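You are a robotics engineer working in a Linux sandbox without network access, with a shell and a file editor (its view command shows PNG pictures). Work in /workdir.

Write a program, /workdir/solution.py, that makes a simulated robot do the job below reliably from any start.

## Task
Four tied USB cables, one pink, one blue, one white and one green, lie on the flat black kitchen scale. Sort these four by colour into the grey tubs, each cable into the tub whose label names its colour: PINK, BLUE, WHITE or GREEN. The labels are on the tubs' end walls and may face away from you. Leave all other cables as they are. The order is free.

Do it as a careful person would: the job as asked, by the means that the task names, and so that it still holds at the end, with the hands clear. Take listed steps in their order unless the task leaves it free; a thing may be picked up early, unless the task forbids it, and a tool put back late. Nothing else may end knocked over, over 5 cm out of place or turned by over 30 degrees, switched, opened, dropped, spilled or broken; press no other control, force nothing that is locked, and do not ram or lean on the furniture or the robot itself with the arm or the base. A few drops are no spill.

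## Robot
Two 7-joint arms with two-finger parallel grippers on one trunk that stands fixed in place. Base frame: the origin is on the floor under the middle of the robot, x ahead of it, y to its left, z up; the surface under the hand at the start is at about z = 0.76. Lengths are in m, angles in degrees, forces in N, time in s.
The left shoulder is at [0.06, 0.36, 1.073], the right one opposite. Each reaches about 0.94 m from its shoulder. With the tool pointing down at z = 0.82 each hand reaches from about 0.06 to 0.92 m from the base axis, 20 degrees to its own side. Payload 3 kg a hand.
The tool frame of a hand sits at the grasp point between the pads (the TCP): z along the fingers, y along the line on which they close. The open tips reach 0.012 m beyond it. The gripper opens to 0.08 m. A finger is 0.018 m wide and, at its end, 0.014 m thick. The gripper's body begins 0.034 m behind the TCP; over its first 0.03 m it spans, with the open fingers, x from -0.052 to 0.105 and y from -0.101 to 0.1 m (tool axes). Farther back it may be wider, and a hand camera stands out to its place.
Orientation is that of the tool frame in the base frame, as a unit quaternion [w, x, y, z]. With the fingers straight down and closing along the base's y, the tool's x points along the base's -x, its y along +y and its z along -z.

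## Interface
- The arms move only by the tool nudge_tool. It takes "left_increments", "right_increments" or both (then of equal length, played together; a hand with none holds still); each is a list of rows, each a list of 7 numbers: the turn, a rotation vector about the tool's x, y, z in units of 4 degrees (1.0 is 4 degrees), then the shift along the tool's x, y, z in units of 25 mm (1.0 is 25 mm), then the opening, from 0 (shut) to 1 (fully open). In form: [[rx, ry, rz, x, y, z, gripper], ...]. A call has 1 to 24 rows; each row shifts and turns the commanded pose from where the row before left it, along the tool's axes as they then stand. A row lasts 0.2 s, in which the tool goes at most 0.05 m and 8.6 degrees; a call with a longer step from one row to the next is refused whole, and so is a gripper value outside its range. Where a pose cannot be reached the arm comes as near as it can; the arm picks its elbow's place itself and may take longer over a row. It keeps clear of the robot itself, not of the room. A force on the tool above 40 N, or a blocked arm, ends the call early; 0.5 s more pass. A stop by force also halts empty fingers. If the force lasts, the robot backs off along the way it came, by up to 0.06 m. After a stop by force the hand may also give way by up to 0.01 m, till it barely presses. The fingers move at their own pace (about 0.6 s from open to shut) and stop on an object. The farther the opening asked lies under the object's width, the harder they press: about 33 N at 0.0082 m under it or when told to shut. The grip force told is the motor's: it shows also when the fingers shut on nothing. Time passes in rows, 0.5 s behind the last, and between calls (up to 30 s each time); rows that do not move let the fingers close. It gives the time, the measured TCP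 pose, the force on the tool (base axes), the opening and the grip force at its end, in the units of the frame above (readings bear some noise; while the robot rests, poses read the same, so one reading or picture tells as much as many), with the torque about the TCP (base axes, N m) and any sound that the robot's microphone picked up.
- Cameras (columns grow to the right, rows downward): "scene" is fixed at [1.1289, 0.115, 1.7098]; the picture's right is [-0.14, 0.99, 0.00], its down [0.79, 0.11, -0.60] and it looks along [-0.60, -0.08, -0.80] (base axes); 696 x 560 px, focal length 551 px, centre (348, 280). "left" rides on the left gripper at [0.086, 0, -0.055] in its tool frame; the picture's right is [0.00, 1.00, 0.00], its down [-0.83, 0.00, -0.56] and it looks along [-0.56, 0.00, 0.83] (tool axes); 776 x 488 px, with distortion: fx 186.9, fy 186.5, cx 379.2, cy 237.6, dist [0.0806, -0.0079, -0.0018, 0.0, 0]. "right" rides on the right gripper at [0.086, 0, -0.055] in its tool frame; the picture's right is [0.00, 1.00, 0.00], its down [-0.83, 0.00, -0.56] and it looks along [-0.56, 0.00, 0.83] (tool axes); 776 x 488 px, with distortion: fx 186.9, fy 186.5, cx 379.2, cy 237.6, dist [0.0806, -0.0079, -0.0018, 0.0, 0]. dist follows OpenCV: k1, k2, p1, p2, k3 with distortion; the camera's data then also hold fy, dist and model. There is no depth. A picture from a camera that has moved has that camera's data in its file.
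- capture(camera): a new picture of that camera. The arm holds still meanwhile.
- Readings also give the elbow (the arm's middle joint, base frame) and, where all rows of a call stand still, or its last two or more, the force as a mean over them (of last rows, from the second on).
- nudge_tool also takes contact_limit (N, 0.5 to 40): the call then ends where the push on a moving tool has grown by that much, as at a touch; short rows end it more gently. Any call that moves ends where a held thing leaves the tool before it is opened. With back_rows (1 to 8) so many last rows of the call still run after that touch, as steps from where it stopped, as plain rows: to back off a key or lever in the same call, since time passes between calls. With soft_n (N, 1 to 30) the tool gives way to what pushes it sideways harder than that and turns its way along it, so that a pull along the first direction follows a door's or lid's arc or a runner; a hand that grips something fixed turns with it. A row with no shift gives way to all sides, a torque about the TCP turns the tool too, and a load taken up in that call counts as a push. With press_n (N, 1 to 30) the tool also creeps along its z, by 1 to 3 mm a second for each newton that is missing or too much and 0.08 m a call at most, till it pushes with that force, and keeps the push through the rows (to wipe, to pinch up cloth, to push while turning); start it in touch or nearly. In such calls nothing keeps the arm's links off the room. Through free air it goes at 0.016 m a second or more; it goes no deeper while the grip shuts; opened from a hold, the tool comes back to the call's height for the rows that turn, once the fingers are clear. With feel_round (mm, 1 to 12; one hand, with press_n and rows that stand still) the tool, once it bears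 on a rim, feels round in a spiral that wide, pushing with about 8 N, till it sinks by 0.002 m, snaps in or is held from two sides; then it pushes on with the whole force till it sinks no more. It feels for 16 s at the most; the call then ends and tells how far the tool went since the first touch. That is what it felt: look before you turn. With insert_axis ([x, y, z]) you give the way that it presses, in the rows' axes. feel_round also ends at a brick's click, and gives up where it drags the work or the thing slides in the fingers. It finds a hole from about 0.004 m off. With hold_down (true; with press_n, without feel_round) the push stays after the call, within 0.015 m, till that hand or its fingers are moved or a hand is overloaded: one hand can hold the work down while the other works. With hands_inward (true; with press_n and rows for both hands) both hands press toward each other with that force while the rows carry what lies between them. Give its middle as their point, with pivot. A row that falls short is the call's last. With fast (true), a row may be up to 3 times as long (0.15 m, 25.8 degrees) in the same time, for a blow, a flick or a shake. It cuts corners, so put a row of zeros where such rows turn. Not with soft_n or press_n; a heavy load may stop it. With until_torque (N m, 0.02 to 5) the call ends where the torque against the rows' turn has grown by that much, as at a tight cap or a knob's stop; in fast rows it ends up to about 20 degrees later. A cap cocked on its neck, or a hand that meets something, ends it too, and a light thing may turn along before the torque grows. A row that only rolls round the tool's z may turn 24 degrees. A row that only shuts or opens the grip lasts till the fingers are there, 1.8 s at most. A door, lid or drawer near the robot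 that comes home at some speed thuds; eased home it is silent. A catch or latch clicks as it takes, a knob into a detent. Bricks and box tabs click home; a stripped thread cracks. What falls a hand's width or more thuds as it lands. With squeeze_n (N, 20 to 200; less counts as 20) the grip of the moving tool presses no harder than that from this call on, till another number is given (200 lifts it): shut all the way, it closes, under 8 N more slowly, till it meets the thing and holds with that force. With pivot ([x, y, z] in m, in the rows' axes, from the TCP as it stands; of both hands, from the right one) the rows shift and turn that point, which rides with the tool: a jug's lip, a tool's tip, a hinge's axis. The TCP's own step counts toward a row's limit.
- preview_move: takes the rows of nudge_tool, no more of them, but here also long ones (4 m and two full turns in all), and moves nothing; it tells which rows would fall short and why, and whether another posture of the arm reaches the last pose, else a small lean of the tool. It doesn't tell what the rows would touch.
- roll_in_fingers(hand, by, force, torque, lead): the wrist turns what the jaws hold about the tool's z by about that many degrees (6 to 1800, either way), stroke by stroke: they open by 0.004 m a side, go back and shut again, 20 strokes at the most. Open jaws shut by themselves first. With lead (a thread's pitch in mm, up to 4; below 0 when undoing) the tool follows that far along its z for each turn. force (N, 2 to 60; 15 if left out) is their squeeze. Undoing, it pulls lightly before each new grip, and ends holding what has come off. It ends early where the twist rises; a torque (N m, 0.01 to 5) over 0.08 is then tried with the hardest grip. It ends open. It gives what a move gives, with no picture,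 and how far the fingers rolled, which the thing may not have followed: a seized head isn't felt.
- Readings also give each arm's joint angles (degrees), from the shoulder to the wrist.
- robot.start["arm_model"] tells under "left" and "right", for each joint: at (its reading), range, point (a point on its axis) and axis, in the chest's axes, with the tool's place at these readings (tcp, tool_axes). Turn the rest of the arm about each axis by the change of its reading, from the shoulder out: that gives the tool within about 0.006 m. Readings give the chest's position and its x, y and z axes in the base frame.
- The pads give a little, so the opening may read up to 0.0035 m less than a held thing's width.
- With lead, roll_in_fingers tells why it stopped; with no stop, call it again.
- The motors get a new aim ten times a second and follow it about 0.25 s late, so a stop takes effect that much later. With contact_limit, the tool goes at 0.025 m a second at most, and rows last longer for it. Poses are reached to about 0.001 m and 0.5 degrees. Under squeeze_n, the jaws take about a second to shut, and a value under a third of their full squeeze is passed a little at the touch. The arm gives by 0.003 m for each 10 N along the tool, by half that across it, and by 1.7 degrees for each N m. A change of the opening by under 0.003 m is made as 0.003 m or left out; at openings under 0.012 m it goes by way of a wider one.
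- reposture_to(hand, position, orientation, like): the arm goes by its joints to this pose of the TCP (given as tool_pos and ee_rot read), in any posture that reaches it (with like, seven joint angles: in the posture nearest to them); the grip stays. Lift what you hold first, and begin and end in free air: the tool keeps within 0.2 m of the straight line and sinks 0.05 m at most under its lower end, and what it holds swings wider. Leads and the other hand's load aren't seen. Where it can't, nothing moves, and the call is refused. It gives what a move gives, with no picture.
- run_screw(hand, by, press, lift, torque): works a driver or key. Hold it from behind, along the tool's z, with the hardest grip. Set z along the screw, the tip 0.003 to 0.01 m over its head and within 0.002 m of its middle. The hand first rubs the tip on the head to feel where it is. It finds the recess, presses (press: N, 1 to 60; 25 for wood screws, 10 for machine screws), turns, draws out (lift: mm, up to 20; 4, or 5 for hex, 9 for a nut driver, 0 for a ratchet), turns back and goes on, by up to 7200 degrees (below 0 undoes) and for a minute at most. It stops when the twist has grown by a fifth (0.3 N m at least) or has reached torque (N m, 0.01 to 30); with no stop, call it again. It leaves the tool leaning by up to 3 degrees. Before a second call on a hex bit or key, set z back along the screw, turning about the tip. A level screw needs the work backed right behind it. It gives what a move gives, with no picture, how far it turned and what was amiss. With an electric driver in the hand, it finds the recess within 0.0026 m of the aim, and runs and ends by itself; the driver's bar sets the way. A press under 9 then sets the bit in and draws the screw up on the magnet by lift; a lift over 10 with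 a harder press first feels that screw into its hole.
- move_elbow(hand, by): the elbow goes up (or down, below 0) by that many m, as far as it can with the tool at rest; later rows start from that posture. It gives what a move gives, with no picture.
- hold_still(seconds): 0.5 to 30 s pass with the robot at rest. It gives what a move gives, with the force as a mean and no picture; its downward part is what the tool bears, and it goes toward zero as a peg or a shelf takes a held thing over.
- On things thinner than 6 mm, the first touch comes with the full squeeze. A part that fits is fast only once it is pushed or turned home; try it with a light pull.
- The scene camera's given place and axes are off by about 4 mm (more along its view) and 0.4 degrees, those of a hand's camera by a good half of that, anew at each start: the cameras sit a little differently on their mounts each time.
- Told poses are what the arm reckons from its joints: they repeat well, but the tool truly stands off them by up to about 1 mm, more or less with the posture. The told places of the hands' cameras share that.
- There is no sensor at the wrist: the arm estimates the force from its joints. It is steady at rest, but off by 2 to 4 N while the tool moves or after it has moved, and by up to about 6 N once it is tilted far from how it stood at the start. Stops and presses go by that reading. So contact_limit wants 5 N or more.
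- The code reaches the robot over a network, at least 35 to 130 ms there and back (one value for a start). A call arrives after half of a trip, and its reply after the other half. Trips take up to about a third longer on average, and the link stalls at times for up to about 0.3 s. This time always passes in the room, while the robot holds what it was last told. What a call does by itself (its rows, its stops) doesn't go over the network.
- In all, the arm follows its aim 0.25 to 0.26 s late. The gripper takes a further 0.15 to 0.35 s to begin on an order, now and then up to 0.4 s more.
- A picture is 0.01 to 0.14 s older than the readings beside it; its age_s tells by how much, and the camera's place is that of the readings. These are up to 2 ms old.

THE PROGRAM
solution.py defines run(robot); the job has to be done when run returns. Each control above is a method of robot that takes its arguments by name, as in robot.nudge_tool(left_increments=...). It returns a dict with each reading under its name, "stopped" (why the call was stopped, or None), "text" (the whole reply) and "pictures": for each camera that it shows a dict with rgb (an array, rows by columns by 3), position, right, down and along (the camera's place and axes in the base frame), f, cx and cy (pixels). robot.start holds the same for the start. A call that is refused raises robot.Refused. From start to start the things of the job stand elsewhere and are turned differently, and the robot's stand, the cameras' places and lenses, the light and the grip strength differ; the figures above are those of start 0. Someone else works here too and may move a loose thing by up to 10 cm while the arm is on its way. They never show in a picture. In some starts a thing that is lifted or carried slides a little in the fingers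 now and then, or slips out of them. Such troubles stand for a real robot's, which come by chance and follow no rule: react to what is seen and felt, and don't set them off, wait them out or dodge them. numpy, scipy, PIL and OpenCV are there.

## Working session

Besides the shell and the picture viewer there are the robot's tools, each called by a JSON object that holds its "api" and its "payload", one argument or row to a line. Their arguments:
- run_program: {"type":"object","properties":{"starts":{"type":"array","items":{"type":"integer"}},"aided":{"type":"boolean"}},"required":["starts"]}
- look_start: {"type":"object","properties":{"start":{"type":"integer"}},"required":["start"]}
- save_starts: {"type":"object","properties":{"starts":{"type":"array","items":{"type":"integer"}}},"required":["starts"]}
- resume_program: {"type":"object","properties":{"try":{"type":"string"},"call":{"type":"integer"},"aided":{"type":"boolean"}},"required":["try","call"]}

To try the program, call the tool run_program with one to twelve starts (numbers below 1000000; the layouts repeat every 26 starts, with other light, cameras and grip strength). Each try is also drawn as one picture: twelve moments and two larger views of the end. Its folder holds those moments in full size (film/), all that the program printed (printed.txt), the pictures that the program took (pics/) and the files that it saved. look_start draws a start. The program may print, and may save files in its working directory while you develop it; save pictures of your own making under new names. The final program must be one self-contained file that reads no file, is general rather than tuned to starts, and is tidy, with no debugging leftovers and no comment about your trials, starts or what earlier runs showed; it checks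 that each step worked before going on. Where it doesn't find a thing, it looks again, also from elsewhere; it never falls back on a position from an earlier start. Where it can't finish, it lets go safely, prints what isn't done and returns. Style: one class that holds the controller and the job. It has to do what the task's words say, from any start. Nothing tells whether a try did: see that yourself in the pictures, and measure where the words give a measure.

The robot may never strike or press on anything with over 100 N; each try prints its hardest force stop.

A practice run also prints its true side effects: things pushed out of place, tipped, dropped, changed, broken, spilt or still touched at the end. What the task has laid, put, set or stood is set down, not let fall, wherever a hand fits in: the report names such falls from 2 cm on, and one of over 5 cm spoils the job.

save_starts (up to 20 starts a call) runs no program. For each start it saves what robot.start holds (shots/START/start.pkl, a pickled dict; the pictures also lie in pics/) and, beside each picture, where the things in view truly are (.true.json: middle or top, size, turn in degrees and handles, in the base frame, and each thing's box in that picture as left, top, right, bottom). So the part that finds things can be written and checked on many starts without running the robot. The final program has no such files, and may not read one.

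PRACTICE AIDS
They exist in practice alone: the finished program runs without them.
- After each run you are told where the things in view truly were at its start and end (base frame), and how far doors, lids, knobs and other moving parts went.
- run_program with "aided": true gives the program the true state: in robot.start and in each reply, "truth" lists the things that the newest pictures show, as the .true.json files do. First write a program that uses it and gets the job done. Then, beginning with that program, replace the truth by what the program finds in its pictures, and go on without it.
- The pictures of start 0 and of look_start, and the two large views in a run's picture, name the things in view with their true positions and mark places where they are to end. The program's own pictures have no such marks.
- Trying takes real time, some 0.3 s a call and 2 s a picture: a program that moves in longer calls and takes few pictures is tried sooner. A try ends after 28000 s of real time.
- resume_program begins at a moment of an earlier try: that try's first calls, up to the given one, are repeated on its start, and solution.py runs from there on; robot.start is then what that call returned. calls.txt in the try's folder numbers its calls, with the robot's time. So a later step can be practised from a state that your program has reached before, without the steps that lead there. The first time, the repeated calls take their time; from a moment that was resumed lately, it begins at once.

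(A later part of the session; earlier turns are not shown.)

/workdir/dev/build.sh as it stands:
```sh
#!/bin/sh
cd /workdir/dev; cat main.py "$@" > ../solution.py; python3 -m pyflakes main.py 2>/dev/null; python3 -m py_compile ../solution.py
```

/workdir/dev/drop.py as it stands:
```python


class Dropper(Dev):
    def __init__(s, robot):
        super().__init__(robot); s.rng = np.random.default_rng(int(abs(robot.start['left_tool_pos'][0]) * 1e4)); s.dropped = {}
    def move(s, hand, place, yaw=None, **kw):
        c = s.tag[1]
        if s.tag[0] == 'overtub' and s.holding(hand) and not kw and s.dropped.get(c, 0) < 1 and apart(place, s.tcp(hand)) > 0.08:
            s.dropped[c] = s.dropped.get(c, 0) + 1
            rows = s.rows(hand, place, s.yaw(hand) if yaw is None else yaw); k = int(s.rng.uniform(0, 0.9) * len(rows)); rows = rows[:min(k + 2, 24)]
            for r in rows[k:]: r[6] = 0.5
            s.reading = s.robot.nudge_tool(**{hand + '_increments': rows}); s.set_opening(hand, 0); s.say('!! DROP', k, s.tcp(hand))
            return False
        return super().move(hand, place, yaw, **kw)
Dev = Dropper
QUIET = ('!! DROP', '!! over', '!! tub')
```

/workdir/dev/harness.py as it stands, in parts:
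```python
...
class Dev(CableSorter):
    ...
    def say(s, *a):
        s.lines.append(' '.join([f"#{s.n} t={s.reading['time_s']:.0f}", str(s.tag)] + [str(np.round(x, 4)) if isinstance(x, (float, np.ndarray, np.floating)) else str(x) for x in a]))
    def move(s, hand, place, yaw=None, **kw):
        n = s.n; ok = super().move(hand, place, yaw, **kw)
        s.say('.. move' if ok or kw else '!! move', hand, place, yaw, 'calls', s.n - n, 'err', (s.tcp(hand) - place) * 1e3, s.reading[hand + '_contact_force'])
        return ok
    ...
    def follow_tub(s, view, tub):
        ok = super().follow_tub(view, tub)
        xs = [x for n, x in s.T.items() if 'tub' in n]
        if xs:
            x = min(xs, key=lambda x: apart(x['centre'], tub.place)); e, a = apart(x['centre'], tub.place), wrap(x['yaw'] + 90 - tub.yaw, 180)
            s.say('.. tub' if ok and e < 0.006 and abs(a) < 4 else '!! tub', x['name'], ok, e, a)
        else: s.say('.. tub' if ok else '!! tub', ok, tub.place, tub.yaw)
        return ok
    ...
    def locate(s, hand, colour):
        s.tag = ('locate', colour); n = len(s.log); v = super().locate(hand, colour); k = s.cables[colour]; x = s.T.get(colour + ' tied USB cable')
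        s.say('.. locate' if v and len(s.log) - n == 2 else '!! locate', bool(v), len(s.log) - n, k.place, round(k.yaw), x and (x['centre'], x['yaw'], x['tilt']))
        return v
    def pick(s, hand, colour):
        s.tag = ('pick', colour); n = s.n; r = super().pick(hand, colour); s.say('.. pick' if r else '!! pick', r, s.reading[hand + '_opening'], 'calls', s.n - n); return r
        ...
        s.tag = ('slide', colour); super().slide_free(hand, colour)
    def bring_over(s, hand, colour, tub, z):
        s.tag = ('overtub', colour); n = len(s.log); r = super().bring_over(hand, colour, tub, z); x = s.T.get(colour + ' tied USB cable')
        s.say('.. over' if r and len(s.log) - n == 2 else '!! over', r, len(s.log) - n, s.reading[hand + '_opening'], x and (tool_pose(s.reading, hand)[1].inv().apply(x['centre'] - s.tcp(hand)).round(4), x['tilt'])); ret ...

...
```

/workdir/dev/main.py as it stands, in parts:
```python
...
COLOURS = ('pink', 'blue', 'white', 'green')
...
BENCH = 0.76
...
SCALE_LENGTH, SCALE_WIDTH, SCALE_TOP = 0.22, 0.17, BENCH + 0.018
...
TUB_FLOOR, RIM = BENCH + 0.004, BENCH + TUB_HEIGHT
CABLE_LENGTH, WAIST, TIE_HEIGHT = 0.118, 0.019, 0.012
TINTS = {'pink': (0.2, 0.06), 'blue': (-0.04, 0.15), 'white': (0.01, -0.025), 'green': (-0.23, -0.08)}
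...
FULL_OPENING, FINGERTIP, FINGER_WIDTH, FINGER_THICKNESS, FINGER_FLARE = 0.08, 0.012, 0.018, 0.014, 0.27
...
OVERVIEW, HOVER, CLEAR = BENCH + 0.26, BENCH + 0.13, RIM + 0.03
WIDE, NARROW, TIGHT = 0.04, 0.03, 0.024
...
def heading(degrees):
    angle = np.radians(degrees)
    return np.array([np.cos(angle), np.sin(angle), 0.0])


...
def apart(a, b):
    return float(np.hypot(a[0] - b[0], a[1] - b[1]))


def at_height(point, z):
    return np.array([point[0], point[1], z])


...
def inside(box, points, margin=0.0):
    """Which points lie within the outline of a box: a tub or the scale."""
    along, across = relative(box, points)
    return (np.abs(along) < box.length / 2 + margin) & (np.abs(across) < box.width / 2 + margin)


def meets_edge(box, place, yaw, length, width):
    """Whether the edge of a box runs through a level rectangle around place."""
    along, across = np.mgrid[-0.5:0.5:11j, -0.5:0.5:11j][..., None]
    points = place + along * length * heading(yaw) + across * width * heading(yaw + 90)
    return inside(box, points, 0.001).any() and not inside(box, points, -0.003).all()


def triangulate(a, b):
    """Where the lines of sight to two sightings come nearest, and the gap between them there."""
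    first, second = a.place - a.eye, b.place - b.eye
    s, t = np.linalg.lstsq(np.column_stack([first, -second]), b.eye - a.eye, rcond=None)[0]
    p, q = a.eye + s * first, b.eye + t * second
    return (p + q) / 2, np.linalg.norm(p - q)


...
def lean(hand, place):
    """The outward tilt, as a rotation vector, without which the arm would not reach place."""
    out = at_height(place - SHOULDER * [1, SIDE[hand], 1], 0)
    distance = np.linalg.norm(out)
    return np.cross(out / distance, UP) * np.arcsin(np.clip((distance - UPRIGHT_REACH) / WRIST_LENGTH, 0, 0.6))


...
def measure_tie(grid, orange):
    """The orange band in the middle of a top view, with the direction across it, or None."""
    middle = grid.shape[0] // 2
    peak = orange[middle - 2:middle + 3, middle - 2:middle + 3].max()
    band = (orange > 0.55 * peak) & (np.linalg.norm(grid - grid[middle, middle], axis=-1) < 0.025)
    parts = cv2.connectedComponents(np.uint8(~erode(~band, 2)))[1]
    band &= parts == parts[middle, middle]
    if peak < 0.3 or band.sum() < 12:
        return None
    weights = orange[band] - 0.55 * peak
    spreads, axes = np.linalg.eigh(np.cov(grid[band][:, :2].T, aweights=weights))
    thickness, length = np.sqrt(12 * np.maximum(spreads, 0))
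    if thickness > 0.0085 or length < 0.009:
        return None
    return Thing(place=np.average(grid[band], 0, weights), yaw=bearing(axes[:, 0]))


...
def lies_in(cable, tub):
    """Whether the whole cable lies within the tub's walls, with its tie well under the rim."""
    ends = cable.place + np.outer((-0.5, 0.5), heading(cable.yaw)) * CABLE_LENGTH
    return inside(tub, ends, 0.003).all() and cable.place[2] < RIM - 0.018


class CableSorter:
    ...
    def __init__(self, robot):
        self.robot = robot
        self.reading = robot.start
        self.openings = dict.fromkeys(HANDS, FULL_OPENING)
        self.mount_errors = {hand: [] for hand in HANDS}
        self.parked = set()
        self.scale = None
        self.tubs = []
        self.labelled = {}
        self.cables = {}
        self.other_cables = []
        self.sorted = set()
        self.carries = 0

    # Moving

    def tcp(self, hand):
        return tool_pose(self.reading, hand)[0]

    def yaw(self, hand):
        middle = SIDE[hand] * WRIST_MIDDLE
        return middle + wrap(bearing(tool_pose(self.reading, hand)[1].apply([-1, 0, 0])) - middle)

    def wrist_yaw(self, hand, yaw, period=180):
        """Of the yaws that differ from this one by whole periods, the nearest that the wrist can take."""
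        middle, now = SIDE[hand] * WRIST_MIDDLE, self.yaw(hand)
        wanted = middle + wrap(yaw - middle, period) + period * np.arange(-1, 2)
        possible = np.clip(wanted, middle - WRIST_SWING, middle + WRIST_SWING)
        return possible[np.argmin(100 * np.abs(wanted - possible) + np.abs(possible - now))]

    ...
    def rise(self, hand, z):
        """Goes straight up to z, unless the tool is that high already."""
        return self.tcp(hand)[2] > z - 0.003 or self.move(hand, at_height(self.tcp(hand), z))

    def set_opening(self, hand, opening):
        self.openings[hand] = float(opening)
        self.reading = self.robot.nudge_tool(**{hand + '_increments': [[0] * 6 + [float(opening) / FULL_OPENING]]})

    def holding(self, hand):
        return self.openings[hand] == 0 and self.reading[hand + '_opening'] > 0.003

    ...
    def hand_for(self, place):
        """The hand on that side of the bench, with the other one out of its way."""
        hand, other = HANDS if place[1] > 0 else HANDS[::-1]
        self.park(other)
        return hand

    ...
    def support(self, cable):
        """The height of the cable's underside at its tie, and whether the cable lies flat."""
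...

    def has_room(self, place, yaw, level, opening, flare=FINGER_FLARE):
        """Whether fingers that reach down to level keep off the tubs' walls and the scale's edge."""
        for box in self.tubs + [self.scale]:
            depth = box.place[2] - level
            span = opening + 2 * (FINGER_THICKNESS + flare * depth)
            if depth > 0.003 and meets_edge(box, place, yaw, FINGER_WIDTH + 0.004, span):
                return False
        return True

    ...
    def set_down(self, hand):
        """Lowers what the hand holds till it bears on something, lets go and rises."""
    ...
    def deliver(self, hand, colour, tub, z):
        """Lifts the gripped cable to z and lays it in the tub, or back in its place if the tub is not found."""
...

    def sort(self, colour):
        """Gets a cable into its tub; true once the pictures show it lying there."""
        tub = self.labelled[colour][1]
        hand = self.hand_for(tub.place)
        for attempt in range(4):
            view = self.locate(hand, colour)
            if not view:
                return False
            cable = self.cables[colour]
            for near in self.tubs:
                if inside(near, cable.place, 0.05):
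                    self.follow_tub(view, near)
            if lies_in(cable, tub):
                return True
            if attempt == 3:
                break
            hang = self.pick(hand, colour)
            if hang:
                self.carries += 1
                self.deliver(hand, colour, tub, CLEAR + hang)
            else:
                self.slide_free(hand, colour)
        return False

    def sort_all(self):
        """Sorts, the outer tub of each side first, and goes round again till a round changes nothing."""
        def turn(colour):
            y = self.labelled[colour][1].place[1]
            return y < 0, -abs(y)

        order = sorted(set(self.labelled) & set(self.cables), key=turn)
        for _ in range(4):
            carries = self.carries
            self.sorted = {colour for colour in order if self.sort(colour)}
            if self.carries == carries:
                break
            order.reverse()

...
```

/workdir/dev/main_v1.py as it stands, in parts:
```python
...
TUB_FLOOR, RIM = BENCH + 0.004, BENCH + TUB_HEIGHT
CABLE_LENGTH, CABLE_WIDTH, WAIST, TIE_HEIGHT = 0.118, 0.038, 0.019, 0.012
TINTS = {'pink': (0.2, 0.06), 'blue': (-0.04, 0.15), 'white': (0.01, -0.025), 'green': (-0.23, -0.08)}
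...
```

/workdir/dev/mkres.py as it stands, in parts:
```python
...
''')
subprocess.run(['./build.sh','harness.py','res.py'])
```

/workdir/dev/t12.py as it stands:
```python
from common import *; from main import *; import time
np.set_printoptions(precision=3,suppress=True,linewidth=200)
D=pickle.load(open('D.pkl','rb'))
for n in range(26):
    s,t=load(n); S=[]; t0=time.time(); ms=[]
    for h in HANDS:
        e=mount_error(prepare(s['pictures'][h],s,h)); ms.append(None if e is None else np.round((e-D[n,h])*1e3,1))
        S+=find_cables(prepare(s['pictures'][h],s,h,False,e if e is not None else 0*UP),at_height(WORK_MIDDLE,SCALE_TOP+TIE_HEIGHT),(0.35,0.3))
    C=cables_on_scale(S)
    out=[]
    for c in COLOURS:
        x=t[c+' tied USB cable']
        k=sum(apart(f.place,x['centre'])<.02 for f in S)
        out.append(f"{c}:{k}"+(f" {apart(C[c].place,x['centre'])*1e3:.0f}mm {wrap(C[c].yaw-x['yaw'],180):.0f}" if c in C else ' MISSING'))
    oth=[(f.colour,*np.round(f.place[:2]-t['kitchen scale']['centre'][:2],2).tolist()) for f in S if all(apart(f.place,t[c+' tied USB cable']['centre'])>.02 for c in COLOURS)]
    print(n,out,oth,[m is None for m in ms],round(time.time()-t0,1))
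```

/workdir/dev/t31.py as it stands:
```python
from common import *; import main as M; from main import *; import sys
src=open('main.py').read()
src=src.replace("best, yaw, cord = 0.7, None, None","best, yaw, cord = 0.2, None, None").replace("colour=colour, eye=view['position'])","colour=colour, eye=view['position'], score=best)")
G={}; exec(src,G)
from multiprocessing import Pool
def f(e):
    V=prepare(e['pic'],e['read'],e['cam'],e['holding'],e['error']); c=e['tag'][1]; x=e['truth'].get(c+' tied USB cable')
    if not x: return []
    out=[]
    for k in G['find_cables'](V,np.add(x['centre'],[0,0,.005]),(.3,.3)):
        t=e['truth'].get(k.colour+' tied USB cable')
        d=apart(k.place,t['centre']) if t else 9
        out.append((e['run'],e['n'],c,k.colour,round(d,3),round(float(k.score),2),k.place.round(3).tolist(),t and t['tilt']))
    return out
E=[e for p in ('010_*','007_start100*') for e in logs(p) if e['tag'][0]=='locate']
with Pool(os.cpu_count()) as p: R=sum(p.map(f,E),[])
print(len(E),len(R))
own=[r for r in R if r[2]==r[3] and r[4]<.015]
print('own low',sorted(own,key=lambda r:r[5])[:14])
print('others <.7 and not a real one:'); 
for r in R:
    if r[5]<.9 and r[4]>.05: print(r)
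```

```bash
cd /workdir/dev; python3 - <<'E'
s=open('main.py').read()
s=s.replace("if thickness > 0.0085 or length < 0.009:","if thickness > 0.0085 or length < 0.007:")
s=s.replace("CABLE_LENGTH, WAIST, TIE_HEIGHT = 0.118, 0.019, 0.012","CABLE_LENGTH, CABLE_WIDTH, WAIST, TIE_HEIGHT = 0.118, 0.038, 0.019, 0.012")
s=s.replace('''    """Whether the whole cable lies within the tub's walls, with its tie well under the rim."""''','''    """Whether the whole cable lies within the tub's walls, with its tie under the rim."""''').replace("cable.place[2] < RIM - 0.018","cable.place[2] < RIM - 0.008")
s=s.replace('''    """Which points lie within the outline of a box: a tub or the scale."""''','''    """Which points lie within the outline of a box: a thing with a length, a width and its place at its top."""''')
s=s.replace('''def triangulate(a, b):''','''def has_room(boxes, place, yaw, level, opening, flare=FINGER_FLARE):
    """Whether fingers that reach down to level keep off the edges of all boxes."""
    for box in boxes:
        depth = box.place[2] - level
        span = opening + 2 * (FINGER_THICKNESS + flare * depth)
        if depth > 0.003 and meets_edge(box, place, yaw, FINGER_WIDTH + 0.004, span):
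            return False
    return True


def triangulate(a, b):''')
s=s.replace('''        self.carries = 0

''','''        self.carries = 0
        self.slides = dict.fromkeys(COLOURS, 0)

''')
old=s[s.index('    def has_room(self'):s.index('    def bring_over(')]
new='''    def grips(self, cable):
        """Places and openings to try: a roomy grip near the tie, then one with room for the fingertips alone."""
        boxes, level = self.tubs + [self.scale], self.support(cable)[0]
        places = cable.place + np.outer((0, 0.006, -0.006, 0.012, -0.012), heading(cable.yaw))
        roomy = [(place, opening) for place, opening in itertools.product(places, (WIDE, NARROW))
                 if has_room(boxes, place, cable.yaw, level, opening)]
        tight = [(cable.place, TIGHT)] if has_room(boxes, cable.place, cable.yaw, level, TIGHT, flare=0) else []
        return roomy[:1] + tight

    def pick(self, hand, cable, place, opening):
        """Grips the cable at place; gives how far it may hang below the TCP, or None."""
        level, flat = self.support(cable)
        self.openings[hand], yaw = opening, self.wrist_yaw(hand, cable.yaw)
        z = level + FINGERTIP + 0.0015 + WIDE / 2 * np.linalg.norm(lean(hand, place))
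        self.move(hand, at_height(place, self.tcp(hand)[2]), yaw)
        self.move(hand, at_height(place, z), yaw, contact_limit=7)
        if self.tcp(hand)[2] < z + 0.004:
            self.set_opening(hand, 0)
            if 0.008 < self.reading[hand + '_opening'] < 0.028:
                return self.tcp(hand)[2] - (level if flat else BENCH)
            self.set_opening(hand, opening)
        self.rise(hand, CLEAR)
        return None

    def room_nearby(self, cable):
        """The nearest place to which a cable can slide and where the fingers get around it, or None.

        It keeps to the strip in which the scale stands, off the bench's edge and the things behind.
        """
        def touched(place):
            return np.array([meets_edge(box, place, cable.yaw, CABLE_LENGTH - 0.01, WAIST) for box in boxes])

        boxes = self.tubs + [self.scale]
        boxes += [Thing(place=other.place, yaw=other.yaw, length=CABLE_LENGTH, width=CABLE_WIDTH)
                  for other in self.cables.values() if other is not cable]
        level, at_first = self.support(cable)[0], touched(cable.place)
        for distance, turn in itertools.product(np.arange(0.015, 0.13, 0.01), range(0, 360, 10)):
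            way = cable.place + np.outer(np.linspace(0, distance, 8), heading(cable.yaw + turn))
            if (-SCALE_LENGTH / 2 < way[-1][0] - self.scale.place[0] < SCALE_LENGTH / 2 + 0.04
                    and has_room(boxes, way[-1], cable.yaw, level, WIDE + 0.006)
                    and all((touched(place) <= at_first).all() for place in way)):
                return way[-1]
        return None

    def slide_free(self, hand, cable):
        """Slides a hemmed-in cable clear, with the shut fingers on its tie; false if there is no way to."""
        goal = self.room_nearby(cable)
        yaws = [yaw for yaw in (cable.yaw + 90, cable.yaw) if has_room(self.tubs, cable.place, yaw, cable.place[2], 0)]
        if goal is None or not yaws:
            return False
        self.openings[hand], yaw = 0, self.wrist_yaw(hand, yaws[0])
        z = cable.place[2] + FINGERTIP
        self.move(hand, at_height(cable.place, self.tcp(hand)[2]), yaw)
        self.move(hand, at_height(cable.place, z - 0.01), yaw, contact_limit=5)
        if abs(self.tcp(hand)[2] - z) < 0.008:
            self.move(hand, at_height(goal, self.tcp(hand)[2]), yaw, press_n=6)
            cable.place = at_height(self.tcp(hand), cable.place[2])
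        return self.rise(hand, CLEAR)

    def carry(self, hand, colour, place, yaw=None):
        """Moves the held cable, keeping note of where it is; false once it has left the fingers.

        If the fingers come to hold another part of it, it may dangle and catch, so it is laid down there.
        """
        width = self.reading[hand + '_opening']
        for _ in range(2):
            arrived = self.move(hand, place, yaw)
            self.cables[colour] = Thing(place=at_height(self.tcp(hand), RIM), yaw=self.yaw(hand))
            if not arrived:
                self.reading = self.robot.hold_still(seconds=1)
            if self.holding(hand) and abs(self.reading[hand + '_opening'] - width) > 0.005:
                self.set_down(hand)
            if arrived or not self.holding(hand):
                break
        return self.holding(hand)

'''
s=s.replace(old,new)
old=s[s.index('    def sort(self'):s.index('    def sort_all(')]
new='''    def lies_sorted(self, view, cable, tub):
        """Whether the cable lies in the tub, with the tubs around it posed afresh from the view."""
        for near in self.tubs:
            if inside(near, cable.place, 0.05):
                self.follow_tub(view, near)
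        return lies_in(cable, tub)

    def sort(self, colour):
        """Gets a cable into its tub; true once the pictures show it lying there."""
        tub = self.labelled[colour][1]
        hand, misses = self.hand_for(tub.place), 0
        for tries_left in reversed(range(7)):
            view = self.locate(hand, colour)
            cable = self.cables[colour]
            if view and self.lies_sorted(view, cable, tub):
                return True
            if not view or not tries_left:
                break
            grips = self.grips(cable)[misses:]
            hang = grips and self.pick(hand, cable, *grips[0])
            misses = misses + 1 if grips and not hang else 0
            if hang:
                self.carries += 1
                self.deliver(hand, colour, tub, CLEAR + hang)
            elif not grips:
                self.slides[colour] += 1
                if self.slides[colour] > 2 or not self.slide_free(hand, cable):
                    break
        return False

'''
s=s.replace(old,new)
open('main.py','w').write(s)

s=open('harness.py').read()
a=s.index("    def pick(s"); b=s.index("    def bring_over(s")
s=s[:a]+'''    def pick(s, hand, cable, place, opening):
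        s.tag = ('pick', s.tag[1]); r = super().pick(hand, cable, place, opening); d = apart(place, cable.place)
        s.say('.. pick' if r and opening == WIDE and d < .001 else '!! pick', r, 'shift', d, opening, s.reading[hand + '_opening']); return r
    def room_nearby(s, cable):
        g = super().room_nearby(cable); s.say('!! room', cable.place, round(cable.yaw), g); return g
    def slide_free(s, hand, cable):
        s.tag = ('slide', s.tag[1]); return super().slide_free(hand, cable)
'''+s[b:]
open('harness.py','w').write(s)
s=open('drop.py').read()
s=s.replace("s.set_opening(hand, 0); s.say","s.robot.hold_still(seconds=0.5); s.set_opening(hand, 0); s.say")
open('drop.py','w').write(s)
E
python3 -m pyflakes main.py; python3 t31.py | cut -c1-160 | awk 'NR!=2' | wc -l;  python3 t12.py | grep -c MISSING;  python3 t12.py | cut -d']' -f2 | tr -d '\n'; ./build.sh harness.py drop.py
```

```text
35
1
 [ [('white', 0.36, 0.21) [('white', 0.36, 0.2) [ [ [('white', 0.36, 0.2) [ [ [ [ [ [ [ [ [ [('white', 0.36, 0.2) [ [('blue', 0.36, 0.2) [('white', 0.36, 0.2) [ [ [('white', 0.36, 0.2) [('white', 0.36, 0.21) [ [('white', 0.35, 0.2) [('pink', 0.42, -0.05)
python3.13: No module named pyflakes
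```

{"api": "run_program", "payload": {
  "starts": [8,10,14,19],
  "aided": true
}}

```text
start 8: the program ran to its end; ended at 302 s after 283 calls; force stops 0; side effects: none; picture: runs/018_start8/film.png
truly, at the start (base frame, m): pink tied USB cable middle [0.545, 0.001, 0.786], turned -90.0 degrees; tub marked PINK middle [0.644, 0.308, 0.782], turned 46.0 degrees; blue tied USB cable middle [0.6, 0.0, 0.785], turned -90.0 degrees; tub marked BLUE middle [0.66, 0.152, 0.782], turned -91.0 degrees; white tied USB cable middle [0.656, 0.001, 0.785], turned -90.0 degrees; tub marked WHITE middle [0.65, -0.18, 0.782], turned -90.0 degrees; green tied USB cable middle [0.711, 0.0, 0.785], turned -90.0 degrees; tub marked GREEN middle [0.658, -0.347, 0.782], turned 117.0 degrees; kitchen scale tare button middle [0.544, -0.055, 0.779], slid to -0.0 (shut 0.0, open 0.002); kitchen scale middle [0.63, 0.0, 0.769], turned -90.0 degrees; green small USB plug middle [0.787, -0.034, 0.764], turned -122.0 degrees; copper wool tip cleaner middle [0.82, 0.193, 0.776], turned -90.0 degrees; glass dipping dish middle [0.85, -0.135, 0.77], turned -90.0 degrees; holder jaw middle [0.854, 0.267, 0.776], slid to -0.0 (shut 0.0, open 0.03); circuit board holder middle [0.855, 0.267, 0.769], turned -112.0 degrees; green wide USB plug middle [0.791, 0.045, 0.763], turned 114.0 degrees
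truly, at the end (base frame, m): pink tied USB cable middle [0.644, 0.31, 0.771], turned -43.0 degrees; tub marked PINK middle [0.644, 0.308, 0.782], turned 46.0 degrees; blue tied USB cable middle [0.66, 0.144, 0.771], turned 0.0 degrees; tub marked BLUE middle [0.661, 0.142, 0.782], turned -90.0 degrees; white tied USB cable middle [0.668, -0.18, 0.79], turned -137.0 degrees; tub marked WHITE middle [0.662, -0.18, 0.782], turned -95.0 degrees; green tied USB cable middle [0.657, -0.347, 0.782], turned -153.0 degrees; tub marked GREEN middle [0.658, -0.347, 0.782], turned 117.0 degrees
truly, parts that move: kitchen scale tare button slides from 0 (shut) to 2 (open) mm: -0 at the start, -0 to -0 on the way, -0 at the end; holder jaw slides from 0 (shut) to 30 (open) mm: -0 at the start, -0 to -0 on the way, -0 at the end
Done: each of the four cables lies in its tub.
#31 t=46 ('locate', 'pink') !! locate True 5 [0.5521 0.0135 0.7905] -95 ([0.548, 0.016, 0.785], -94.0, 0)
#36 t=52 ('overtub', 'pink') !! stop stopped in row 6 (left hand): the held thing left the tool; the commanded pose is now the measured one [0.6163, 0.2161, 0.8488] 0.0
#36 t=53 ('overtub', 'pink') !! move left [0.644  0.308  0.8485] None calls 1 err [-27.7 -91.9   0.3] [-0.8, 0.4, -0.8]
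#39 t=56 ('locate', 'pink') !! moved tub marked BLUE [0.66, 0.152, 0.782] -91.0 [0.661, 0.155, 0.782] -92.0
#47 t=62 ('locate', 'pink') !! locate True 5 [0.5604 0.1003 0.7873] 160 ([0.561, 0.104, 0.779], -21.0, 161)
#50 t=68 ('pick', 'pink') !! pick 0.0303 shift 0.0 0.03 0.02
#82 t=105 ('locate', 'blue') !! moved tub marked BLUE [0.661, 0.156, 0.782] -93.0 [0.661, 0.142, 0.782] -90.0
#88 t=109 ('locate', 'blue') !! locate True 4 [0.6486 0.1374 0.8016] -92 ([0.649, 0.134, 0.794], -92.0, 156)
#116 t=149 ('pick', 'green') !! pick None shift 0.0 0.04 0.04
#123 t=156 ('pick', 'green') !! pick None shift 0.0 0.024 0.024
#127 t=159 ('slide', 'green') !! room [ 0.7183 -0.0015  0.7896] -100 [ 0.7185 -0.0165  0.7896]
#168 t=198 ('locate', 'green') !! locate False 11 [ 0.6859 -0.1982  0.805 ] -98 ([0.685, -0.201, 0.804], -100.0, 87)
#176 t=204 ('locate', 'white') !! locate True 4 [ 0.673  -0.0087  0.7901] -107 ([0.67, -0.006, 0.785], -107.0, 0)
#192 t=220 ('locate', 'white') !! locate True 4 [ 0.6647 -0.178   0.7967] -130 ([0.664, -0.174, 0.791], -131.0, 26)
#198 t=225 ('pick', 'white') !! pick None shift 0.0 0.04 0.04
#205 t=232 ('pick', 'white') !! pick None shift 0.0 0.024 0.024
#231 t=248 ('locate', 'green') !! locate True 11 [ 0.6908 -0.2006  0.8134] -121 ([0.691, -0.2, 0.804], -122.0, 70)
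#234 t=253 ('pick', 'green') !! pick 0.0545 shift 0.0 0.03 0.0125
#238 t=257 ('overtub', 'green') !! moved tub marked WHITE [0.651, -0.182, 0.782] -90.0 [0.662, -0.18, 0.782] -95.0
#253 t=271 ('locate', 'green') !! locate True 4 [ 0.6546 -0.3485  0.7914] -152 ([0.657, -0.347, 0.782], -153.0, 90)
calls 283 pics 91 t 302.4

start 10: the program ran to its end; ended at 218 s after 180 calls; force stops 0; side effects: none; picture: runs/018_start10/film.png
truly, at the start (base frame, m): pink tied USB cable middle [0.545, 0.001, 0.786], turned -90.0 degrees; tub marked PINK middle [0.621, 0.361, 0.782], turned -136.0 degrees; blue tied USB cable middle [0.6, 0.0, 0.785], turned -90.0 degrees; tub marked BLUE middle [0.65, 0.18, 0.782], turned -90.0 degrees; white tied USB cable middle [0.656, 0.001, 0.785], turned -90.0 degrees; tub marked WHITE middle [0.65, -0.18, 0.782], turned -90.0 degrees; green tied USB cable middle [0.711, 0.0, 0.785], turned -90.0 degrees; tub marked GREEN middle [0.645, -0.367, 0.782], turned -163.0 degrees; kitchen scale tare button middle [0.544, -0.055, 0.779], slid to -0.0 (shut 0.0, open 0.002); kitchen scale middle [0.63, 0.0, 0.769], turned -90.0 degrees; copper wool tip cleaner middle [0.82, 0.193, 0.776], turned -90.0 degrees; holder jaw middle [0.854, 0.267, 0.776], slid to -0.0 (shut 0.0, open 0.03); circuit board holder middle [0.855, 0.267, 0.769], turned -112.0 degrees; lamp shade middle [1.025, 0.288, 0.984], turned to -0.0 degrees (shut -25.0, open 35.0); rosin dish middle [0.862, 0.323, 0.763], turned -90.0 degrees
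truly, at the end (base frame, m): pink tied USB cable middle [0.713, 0.369, 0.771], turned -28.0 degrees; tub marked PINK middle [0.716, 0.39, 0.782], turned -134.0 degrees; blue tied USB cable middle [0.653, 0.178, 0.771], turned -2.0 degrees; tub marked BLUE middle [0.65, 0.18, 0.782], turned -90.0 degrees; white tied USB cable middle [0.649, -0.184, 0.771], turned -1.0 degrees; tub marked WHITE middle [0.65, -0.181, 0.782], turned -90.0 degrees; green tied USB cable middle [0.645, -0.366, 0.771], turned -71.0 degrees; tub marked GREEN middle [0.645, -0.367, 0.782], turned -163.0 degrees
truly, parts that move: kitchen scale tare button slides from 0 (shut) to 2 (open) mm: -0 at the start, -0 to -0 on the way, -0 at the end; holder jaw slides from 0 (shut) to 30 (open) mm: -0 at the start, -0 to -0 on the way, -0 at the end; lamp shade turns from -25 (shut) to 35 (open) degrees: -0 at the start, -0 to -0 on the way, -0 at the end; soldering station switch turns from -12 (shut) to 12 (open) degrees: -12 at the start, -12 to -12 on the way, -12 at the end; soldering heat dial turns from 0 (shut) to 270 (open) degrees: 0 at the start, 0 to 0 on the way, 0 at the end
Done: each of the four cables lies in its tub.
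#3 t=9 ('label', '') !! moved tub marked PINK [0.621, 0.361, 0.782] -136.0 [0.689, 0.382, 0.782] -134.0
#5 t=13 ('locate', 'pink') !! moved tub marked PINK [0.689, 0.382, 0.782] -134.0 [0.716, 0.392, 0.782] -135.0
#25 t=35 ('locate', 'pink') !! locate True 5 [0.6327 0.2799 0.7726] -168 ([0.633, 0.282, 0.767], -167.0, 0)
#28 t=41 ('pick', 'pink') !! pick 0.0133 shift 0.0 0.03 0.0188
#31 t=43 ('overtub', 'pink') !! stop stopped in row 17 (left hand): the held thing left the tool; the commanded pose is now the measured one [0.6796, 0.3805, 0.8489] 0.0
#31 t=47 ('overtub', 'pink') !! move left [0.68   0.38   0.8483] -44.0 calls 1 err [-0.4  0.5  0.6] [0.4, 0.1, 0.1]
#40 t=53 ('locate', 'pink') !! locate True 4 [0.715  0.371  0.7767] 152 ([0.713, 0.369, 0.771], -28.0, 0)
#60 t=75 ('locate', 'blue') !! locate True 4 [0.636 0.176 0.799] -87 ([0.632, 0.174, 0.793], -86.0, 24)
#101 t=120 ('locate', 'green') !! locate True 5 [ 0.6625 -0.2823  0.8174] -90 ([0.66, -0.282, 0.811], -89.0, 1)
#143 t=174 ('locate', 'white') !! locate True 4 [ 0.6483 -0.1782  0.7972] -74 ([0.645, -0.176, 0.792], -73.0, 24)
calls 180 pics 53 t 218.1

start 14: the program ran to its end; ended at 239 s after 211 calls; force stops 0; side effects: none; picture: runs/018_start14/film.png
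truly, at the start (base frame, m): pink tied USB cable middle [0.595, -0.049, 0.786], turned -90.0 degrees; tub marked PINK middle [0.735, 0.262, 0.782], turned -172.0 degrees; blue tied USB cable middle [0.65, -0.05, 0.785], turned -90.0 degrees; tub marked BLUE middle [0.683, 0.107, 0.782], turned 84.0 degrees; white tied USB cable middle [0.703, -0.025, 0.785], turned 91.0 degrees; tub marked WHITE middle [0.74, -0.233, 0.782], turned -85.0 degrees; green tied USB cable middle [0.761, -0.05, 0.785], turned -90.0 degrees; tub marked GREEN middle [0.739, -0.419, 0.782], turned -141.0 degrees; kitchen scale tare button middle [0.594, -0.105, 0.779], slid to -0.0 (shut 0.0, open 0.002); copper wool tip cleaner middle [0.87, 0.143, 0.776], turned -90.0 degrees; kitchen scale middle [0.68, -0.05, 0.769], turned -90.0 degrees; holder jaw middle [0.904, 0.217, 0.776], slid to -0.0 (shut 0.0, open 0.03); circuit board holder middle [0.905, 0.217, 0.769], turned -112.0 degrees
truly, at the end (base frame, m): pink tied USB cable middle [0.732, 0.262, 0.771], turned -84.0 degrees; tub marked PINK middle [0.735, 0.262, 0.782], turned -172.0 degrees; blue tied USB cable middle [0.71, 0.117, 0.771], turned -6.0 degrees; tub marked BLUE middle [0.711, 0.119, 0.782], turned 84.0 degrees; white tied USB cable middle [0.739, -0.234, 0.771], turned 3.0 degrees; tub marked WHITE middle [0.74, -0.234, 0.782], turned -85.0 degrees; green tied USB cable middle [0.739, -0.423, 0.771], turned -52.0 degrees; tub marked GREEN middle [0.739, -0.419, 0.782], turned -141.0 degrees; kitchen scale tare button middle [0.594, -0.105, 0.779], slid to -0.0 (shut 0.0, open 0.002)
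truly, parts that move: kitchen scale tare button slides from 0 (shut) to 2 (open) mm: -0 at the start, -0 to -0 on the way, -0 at the end; holder jaw slides from 0 (shut) to 30 (open) mm: -0 at the start, -0 to -0 on the way, -0 at the end; soldering station switch turns from -12 (shut) to 12 (open) degrees: -12 at the start, -12 to -12 on the way, -12 at the end; soldering heat dial turns from 0 (shut) to 270 (open) degrees: 0 at the start, 0 to 0 on the way, 0 at the end
Done: each of the four cables lies in its tub.
#17 t=28 ('locate', 'pink') !! moved tub marked BLUE [0.683, 0.107, 0.782] 84.0 [0.711, 0.118, 0.782] 85.0
#25 t=32 ('locate', 'pink') !! locate True 5 [0.6993 0.1221 0.8011] -101 ([0.697, 0.125, 0.793], -103.0, 24)
#64 t=73 ('locate', 'blue') !! locate True 5 [0.6744 0.0088 0.7929] -90 ([0.671, 0.008, 0.785], -90.0, 0)
#67 t=77 ('pick', 'blue') !! pick None shift 0.0 0.04 0.04
#79 t=84 ('locate', 'blue') !! locate True 6 [0.6739 0.0091 0.7937] -90 ([0.671, 0.008, 0.785], -90.0, 0)
#82 t=88 ('pick', 'blue') !! pick None shift 0.0 0.024 0.024
#86 t=90 ('slide', 'blue') !! room [0.6734 0.0083 0.7933] -91 [0.6292 0.0166 0.7933]
#136 t=151 ('locate', 'green') !! locate True 5 [ 0.7566 -0.1196  0.7872] -88 ([0.754, -0.121, 0.785], -89.0, 0)
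#173 t=194 ('locate', 'white') !! locate True 4 [ 0.7144 -0.0864  0.7917] -92 ([0.716, -0.088, 0.785], 88.0, 0)
calls 211 pics 62 t 238.7

start 19: the program ran to its end; ended at 253 s after 206 calls; force stops 0; side effects: none; picture: runs/018_start19/film.png
truly, at the start (base frame, m): pink tied USB cable middle [0.545, 0.051, 0.786], turned -90.0 degrees; tub marked PINK middle [0.628, 0.407, 0.782], turned 179.0 degrees; blue tied USB cable middle [0.6, 0.05, 0.785], turned -90.0 degrees; tub marked BLUE middle [0.666, 0.22, 0.782], turned -87.0 degrees; white tied USB cable middle [0.656, 0.051, 0.785], turned -90.0 degrees; tub marked WHITE middle [0.696, -0.116, 0.782], turned 84.0 degrees; green tied USB cable middle [0.724, 0.069, 0.785], turned -88.0 degrees; tub marked GREEN middle [0.705, -0.272, 0.782], turned -108.0 degrees; kitchen scale tare button middle [0.544, -0.005, 0.779], slid to -0.0 (shut 0.0, open 0.002); kitchen scale middle [0.63, 0.05, 0.769], turned -90.0 degrees; copper wool tip cleaner middle [0.82, 0.243, 0.776], turned -90.0 degrees; green small USB plug middle [0.787, 0.016, 0.764], turned -122.0 degrees; glass dipping dish middle [0.85, -0.085, 0.77], turned -90.0 degrees; holder jaw middle [0.854, 0.318, 0.776], slid to -0.0 (shut 0.0, open 0.03); circuit board holder middle [0.855, 0.317, 0.769], turned -112.0 degrees; green wide USB plug middle [0.791, 0.095, 0.763], turned 114.0 degrees
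truly, at the end (base frame, m): pink tied USB cable middle [0.62, 0.409, 0.771], turned -91.0 degrees; tub marked PINK middle [0.628, 0.407, 0.782], turned 179.0 degrees; blue tied USB cable middle [0.666, 0.219, 0.771], turned 4.0 degrees; tub marked BLUE middle [0.666, 0.221, 0.782], turned -87.0 degrees; white tied USB cable middle [0.696, -0.115, 0.771], turned -7.0 degrees; tub marked WHITE middle [0.697, -0.116, 0.782], turned 84.0 degrees; green tied USB cable middle [0.707, -0.272, 0.771], turned -16.0 degrees; tub marked GREEN middle [0.705, -0.272, 0.782], turned -108.0 degrees
truly, parts that move: kitchen scale tare button slides from 0 (shut) to 2 (open) mm: -0 at the start, -0 to -0 on the way, -0 at the end; holder jaw slides from 0 (shut) to 30 (open) mm: -0 at the start, -0 to -0 on the way, -0 at the end
Done: each of the four cables lies in its tub.
#25 t=34 ('locate', 'pink') !! locate True 5 [0.5627 0.1085 0.7896] -91 ([0.559, 0.111, 0.785], -90.0, 0)
#28 t=39 ('pick', 'pink') !! pick None shift 0.0 0.04 0.0401
#35 t=46 ('pick', 'pink') !! pick None shift 0.0 0.024 0.0241
#39 t=48 ('slide', 'pink') !! room [0.5633 0.1089 0.79  ] -90 [0.5685 0.1229 0.79  ]
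#85 t=102 ('locate', 'blue') !! locate True 4 [0.6606 0.2077 0.816 ] -91 ([0.657, 0.21, 0.812], -91.0, 0)
#130 t=162 ('locate', 'green') !! locate True 5 [ 0.7175 -0.119   0.7966] -73 ([0.716, -0.121, 0.792], -72.0, 24)
#169 t=205 ('locate', 'white') !! locate True 5 [0.6661 0.0191 0.7899] -91 ([0.664, 0.021, 0.785], -90.0, 0)
calls 206 pics 60 t 253.4
```

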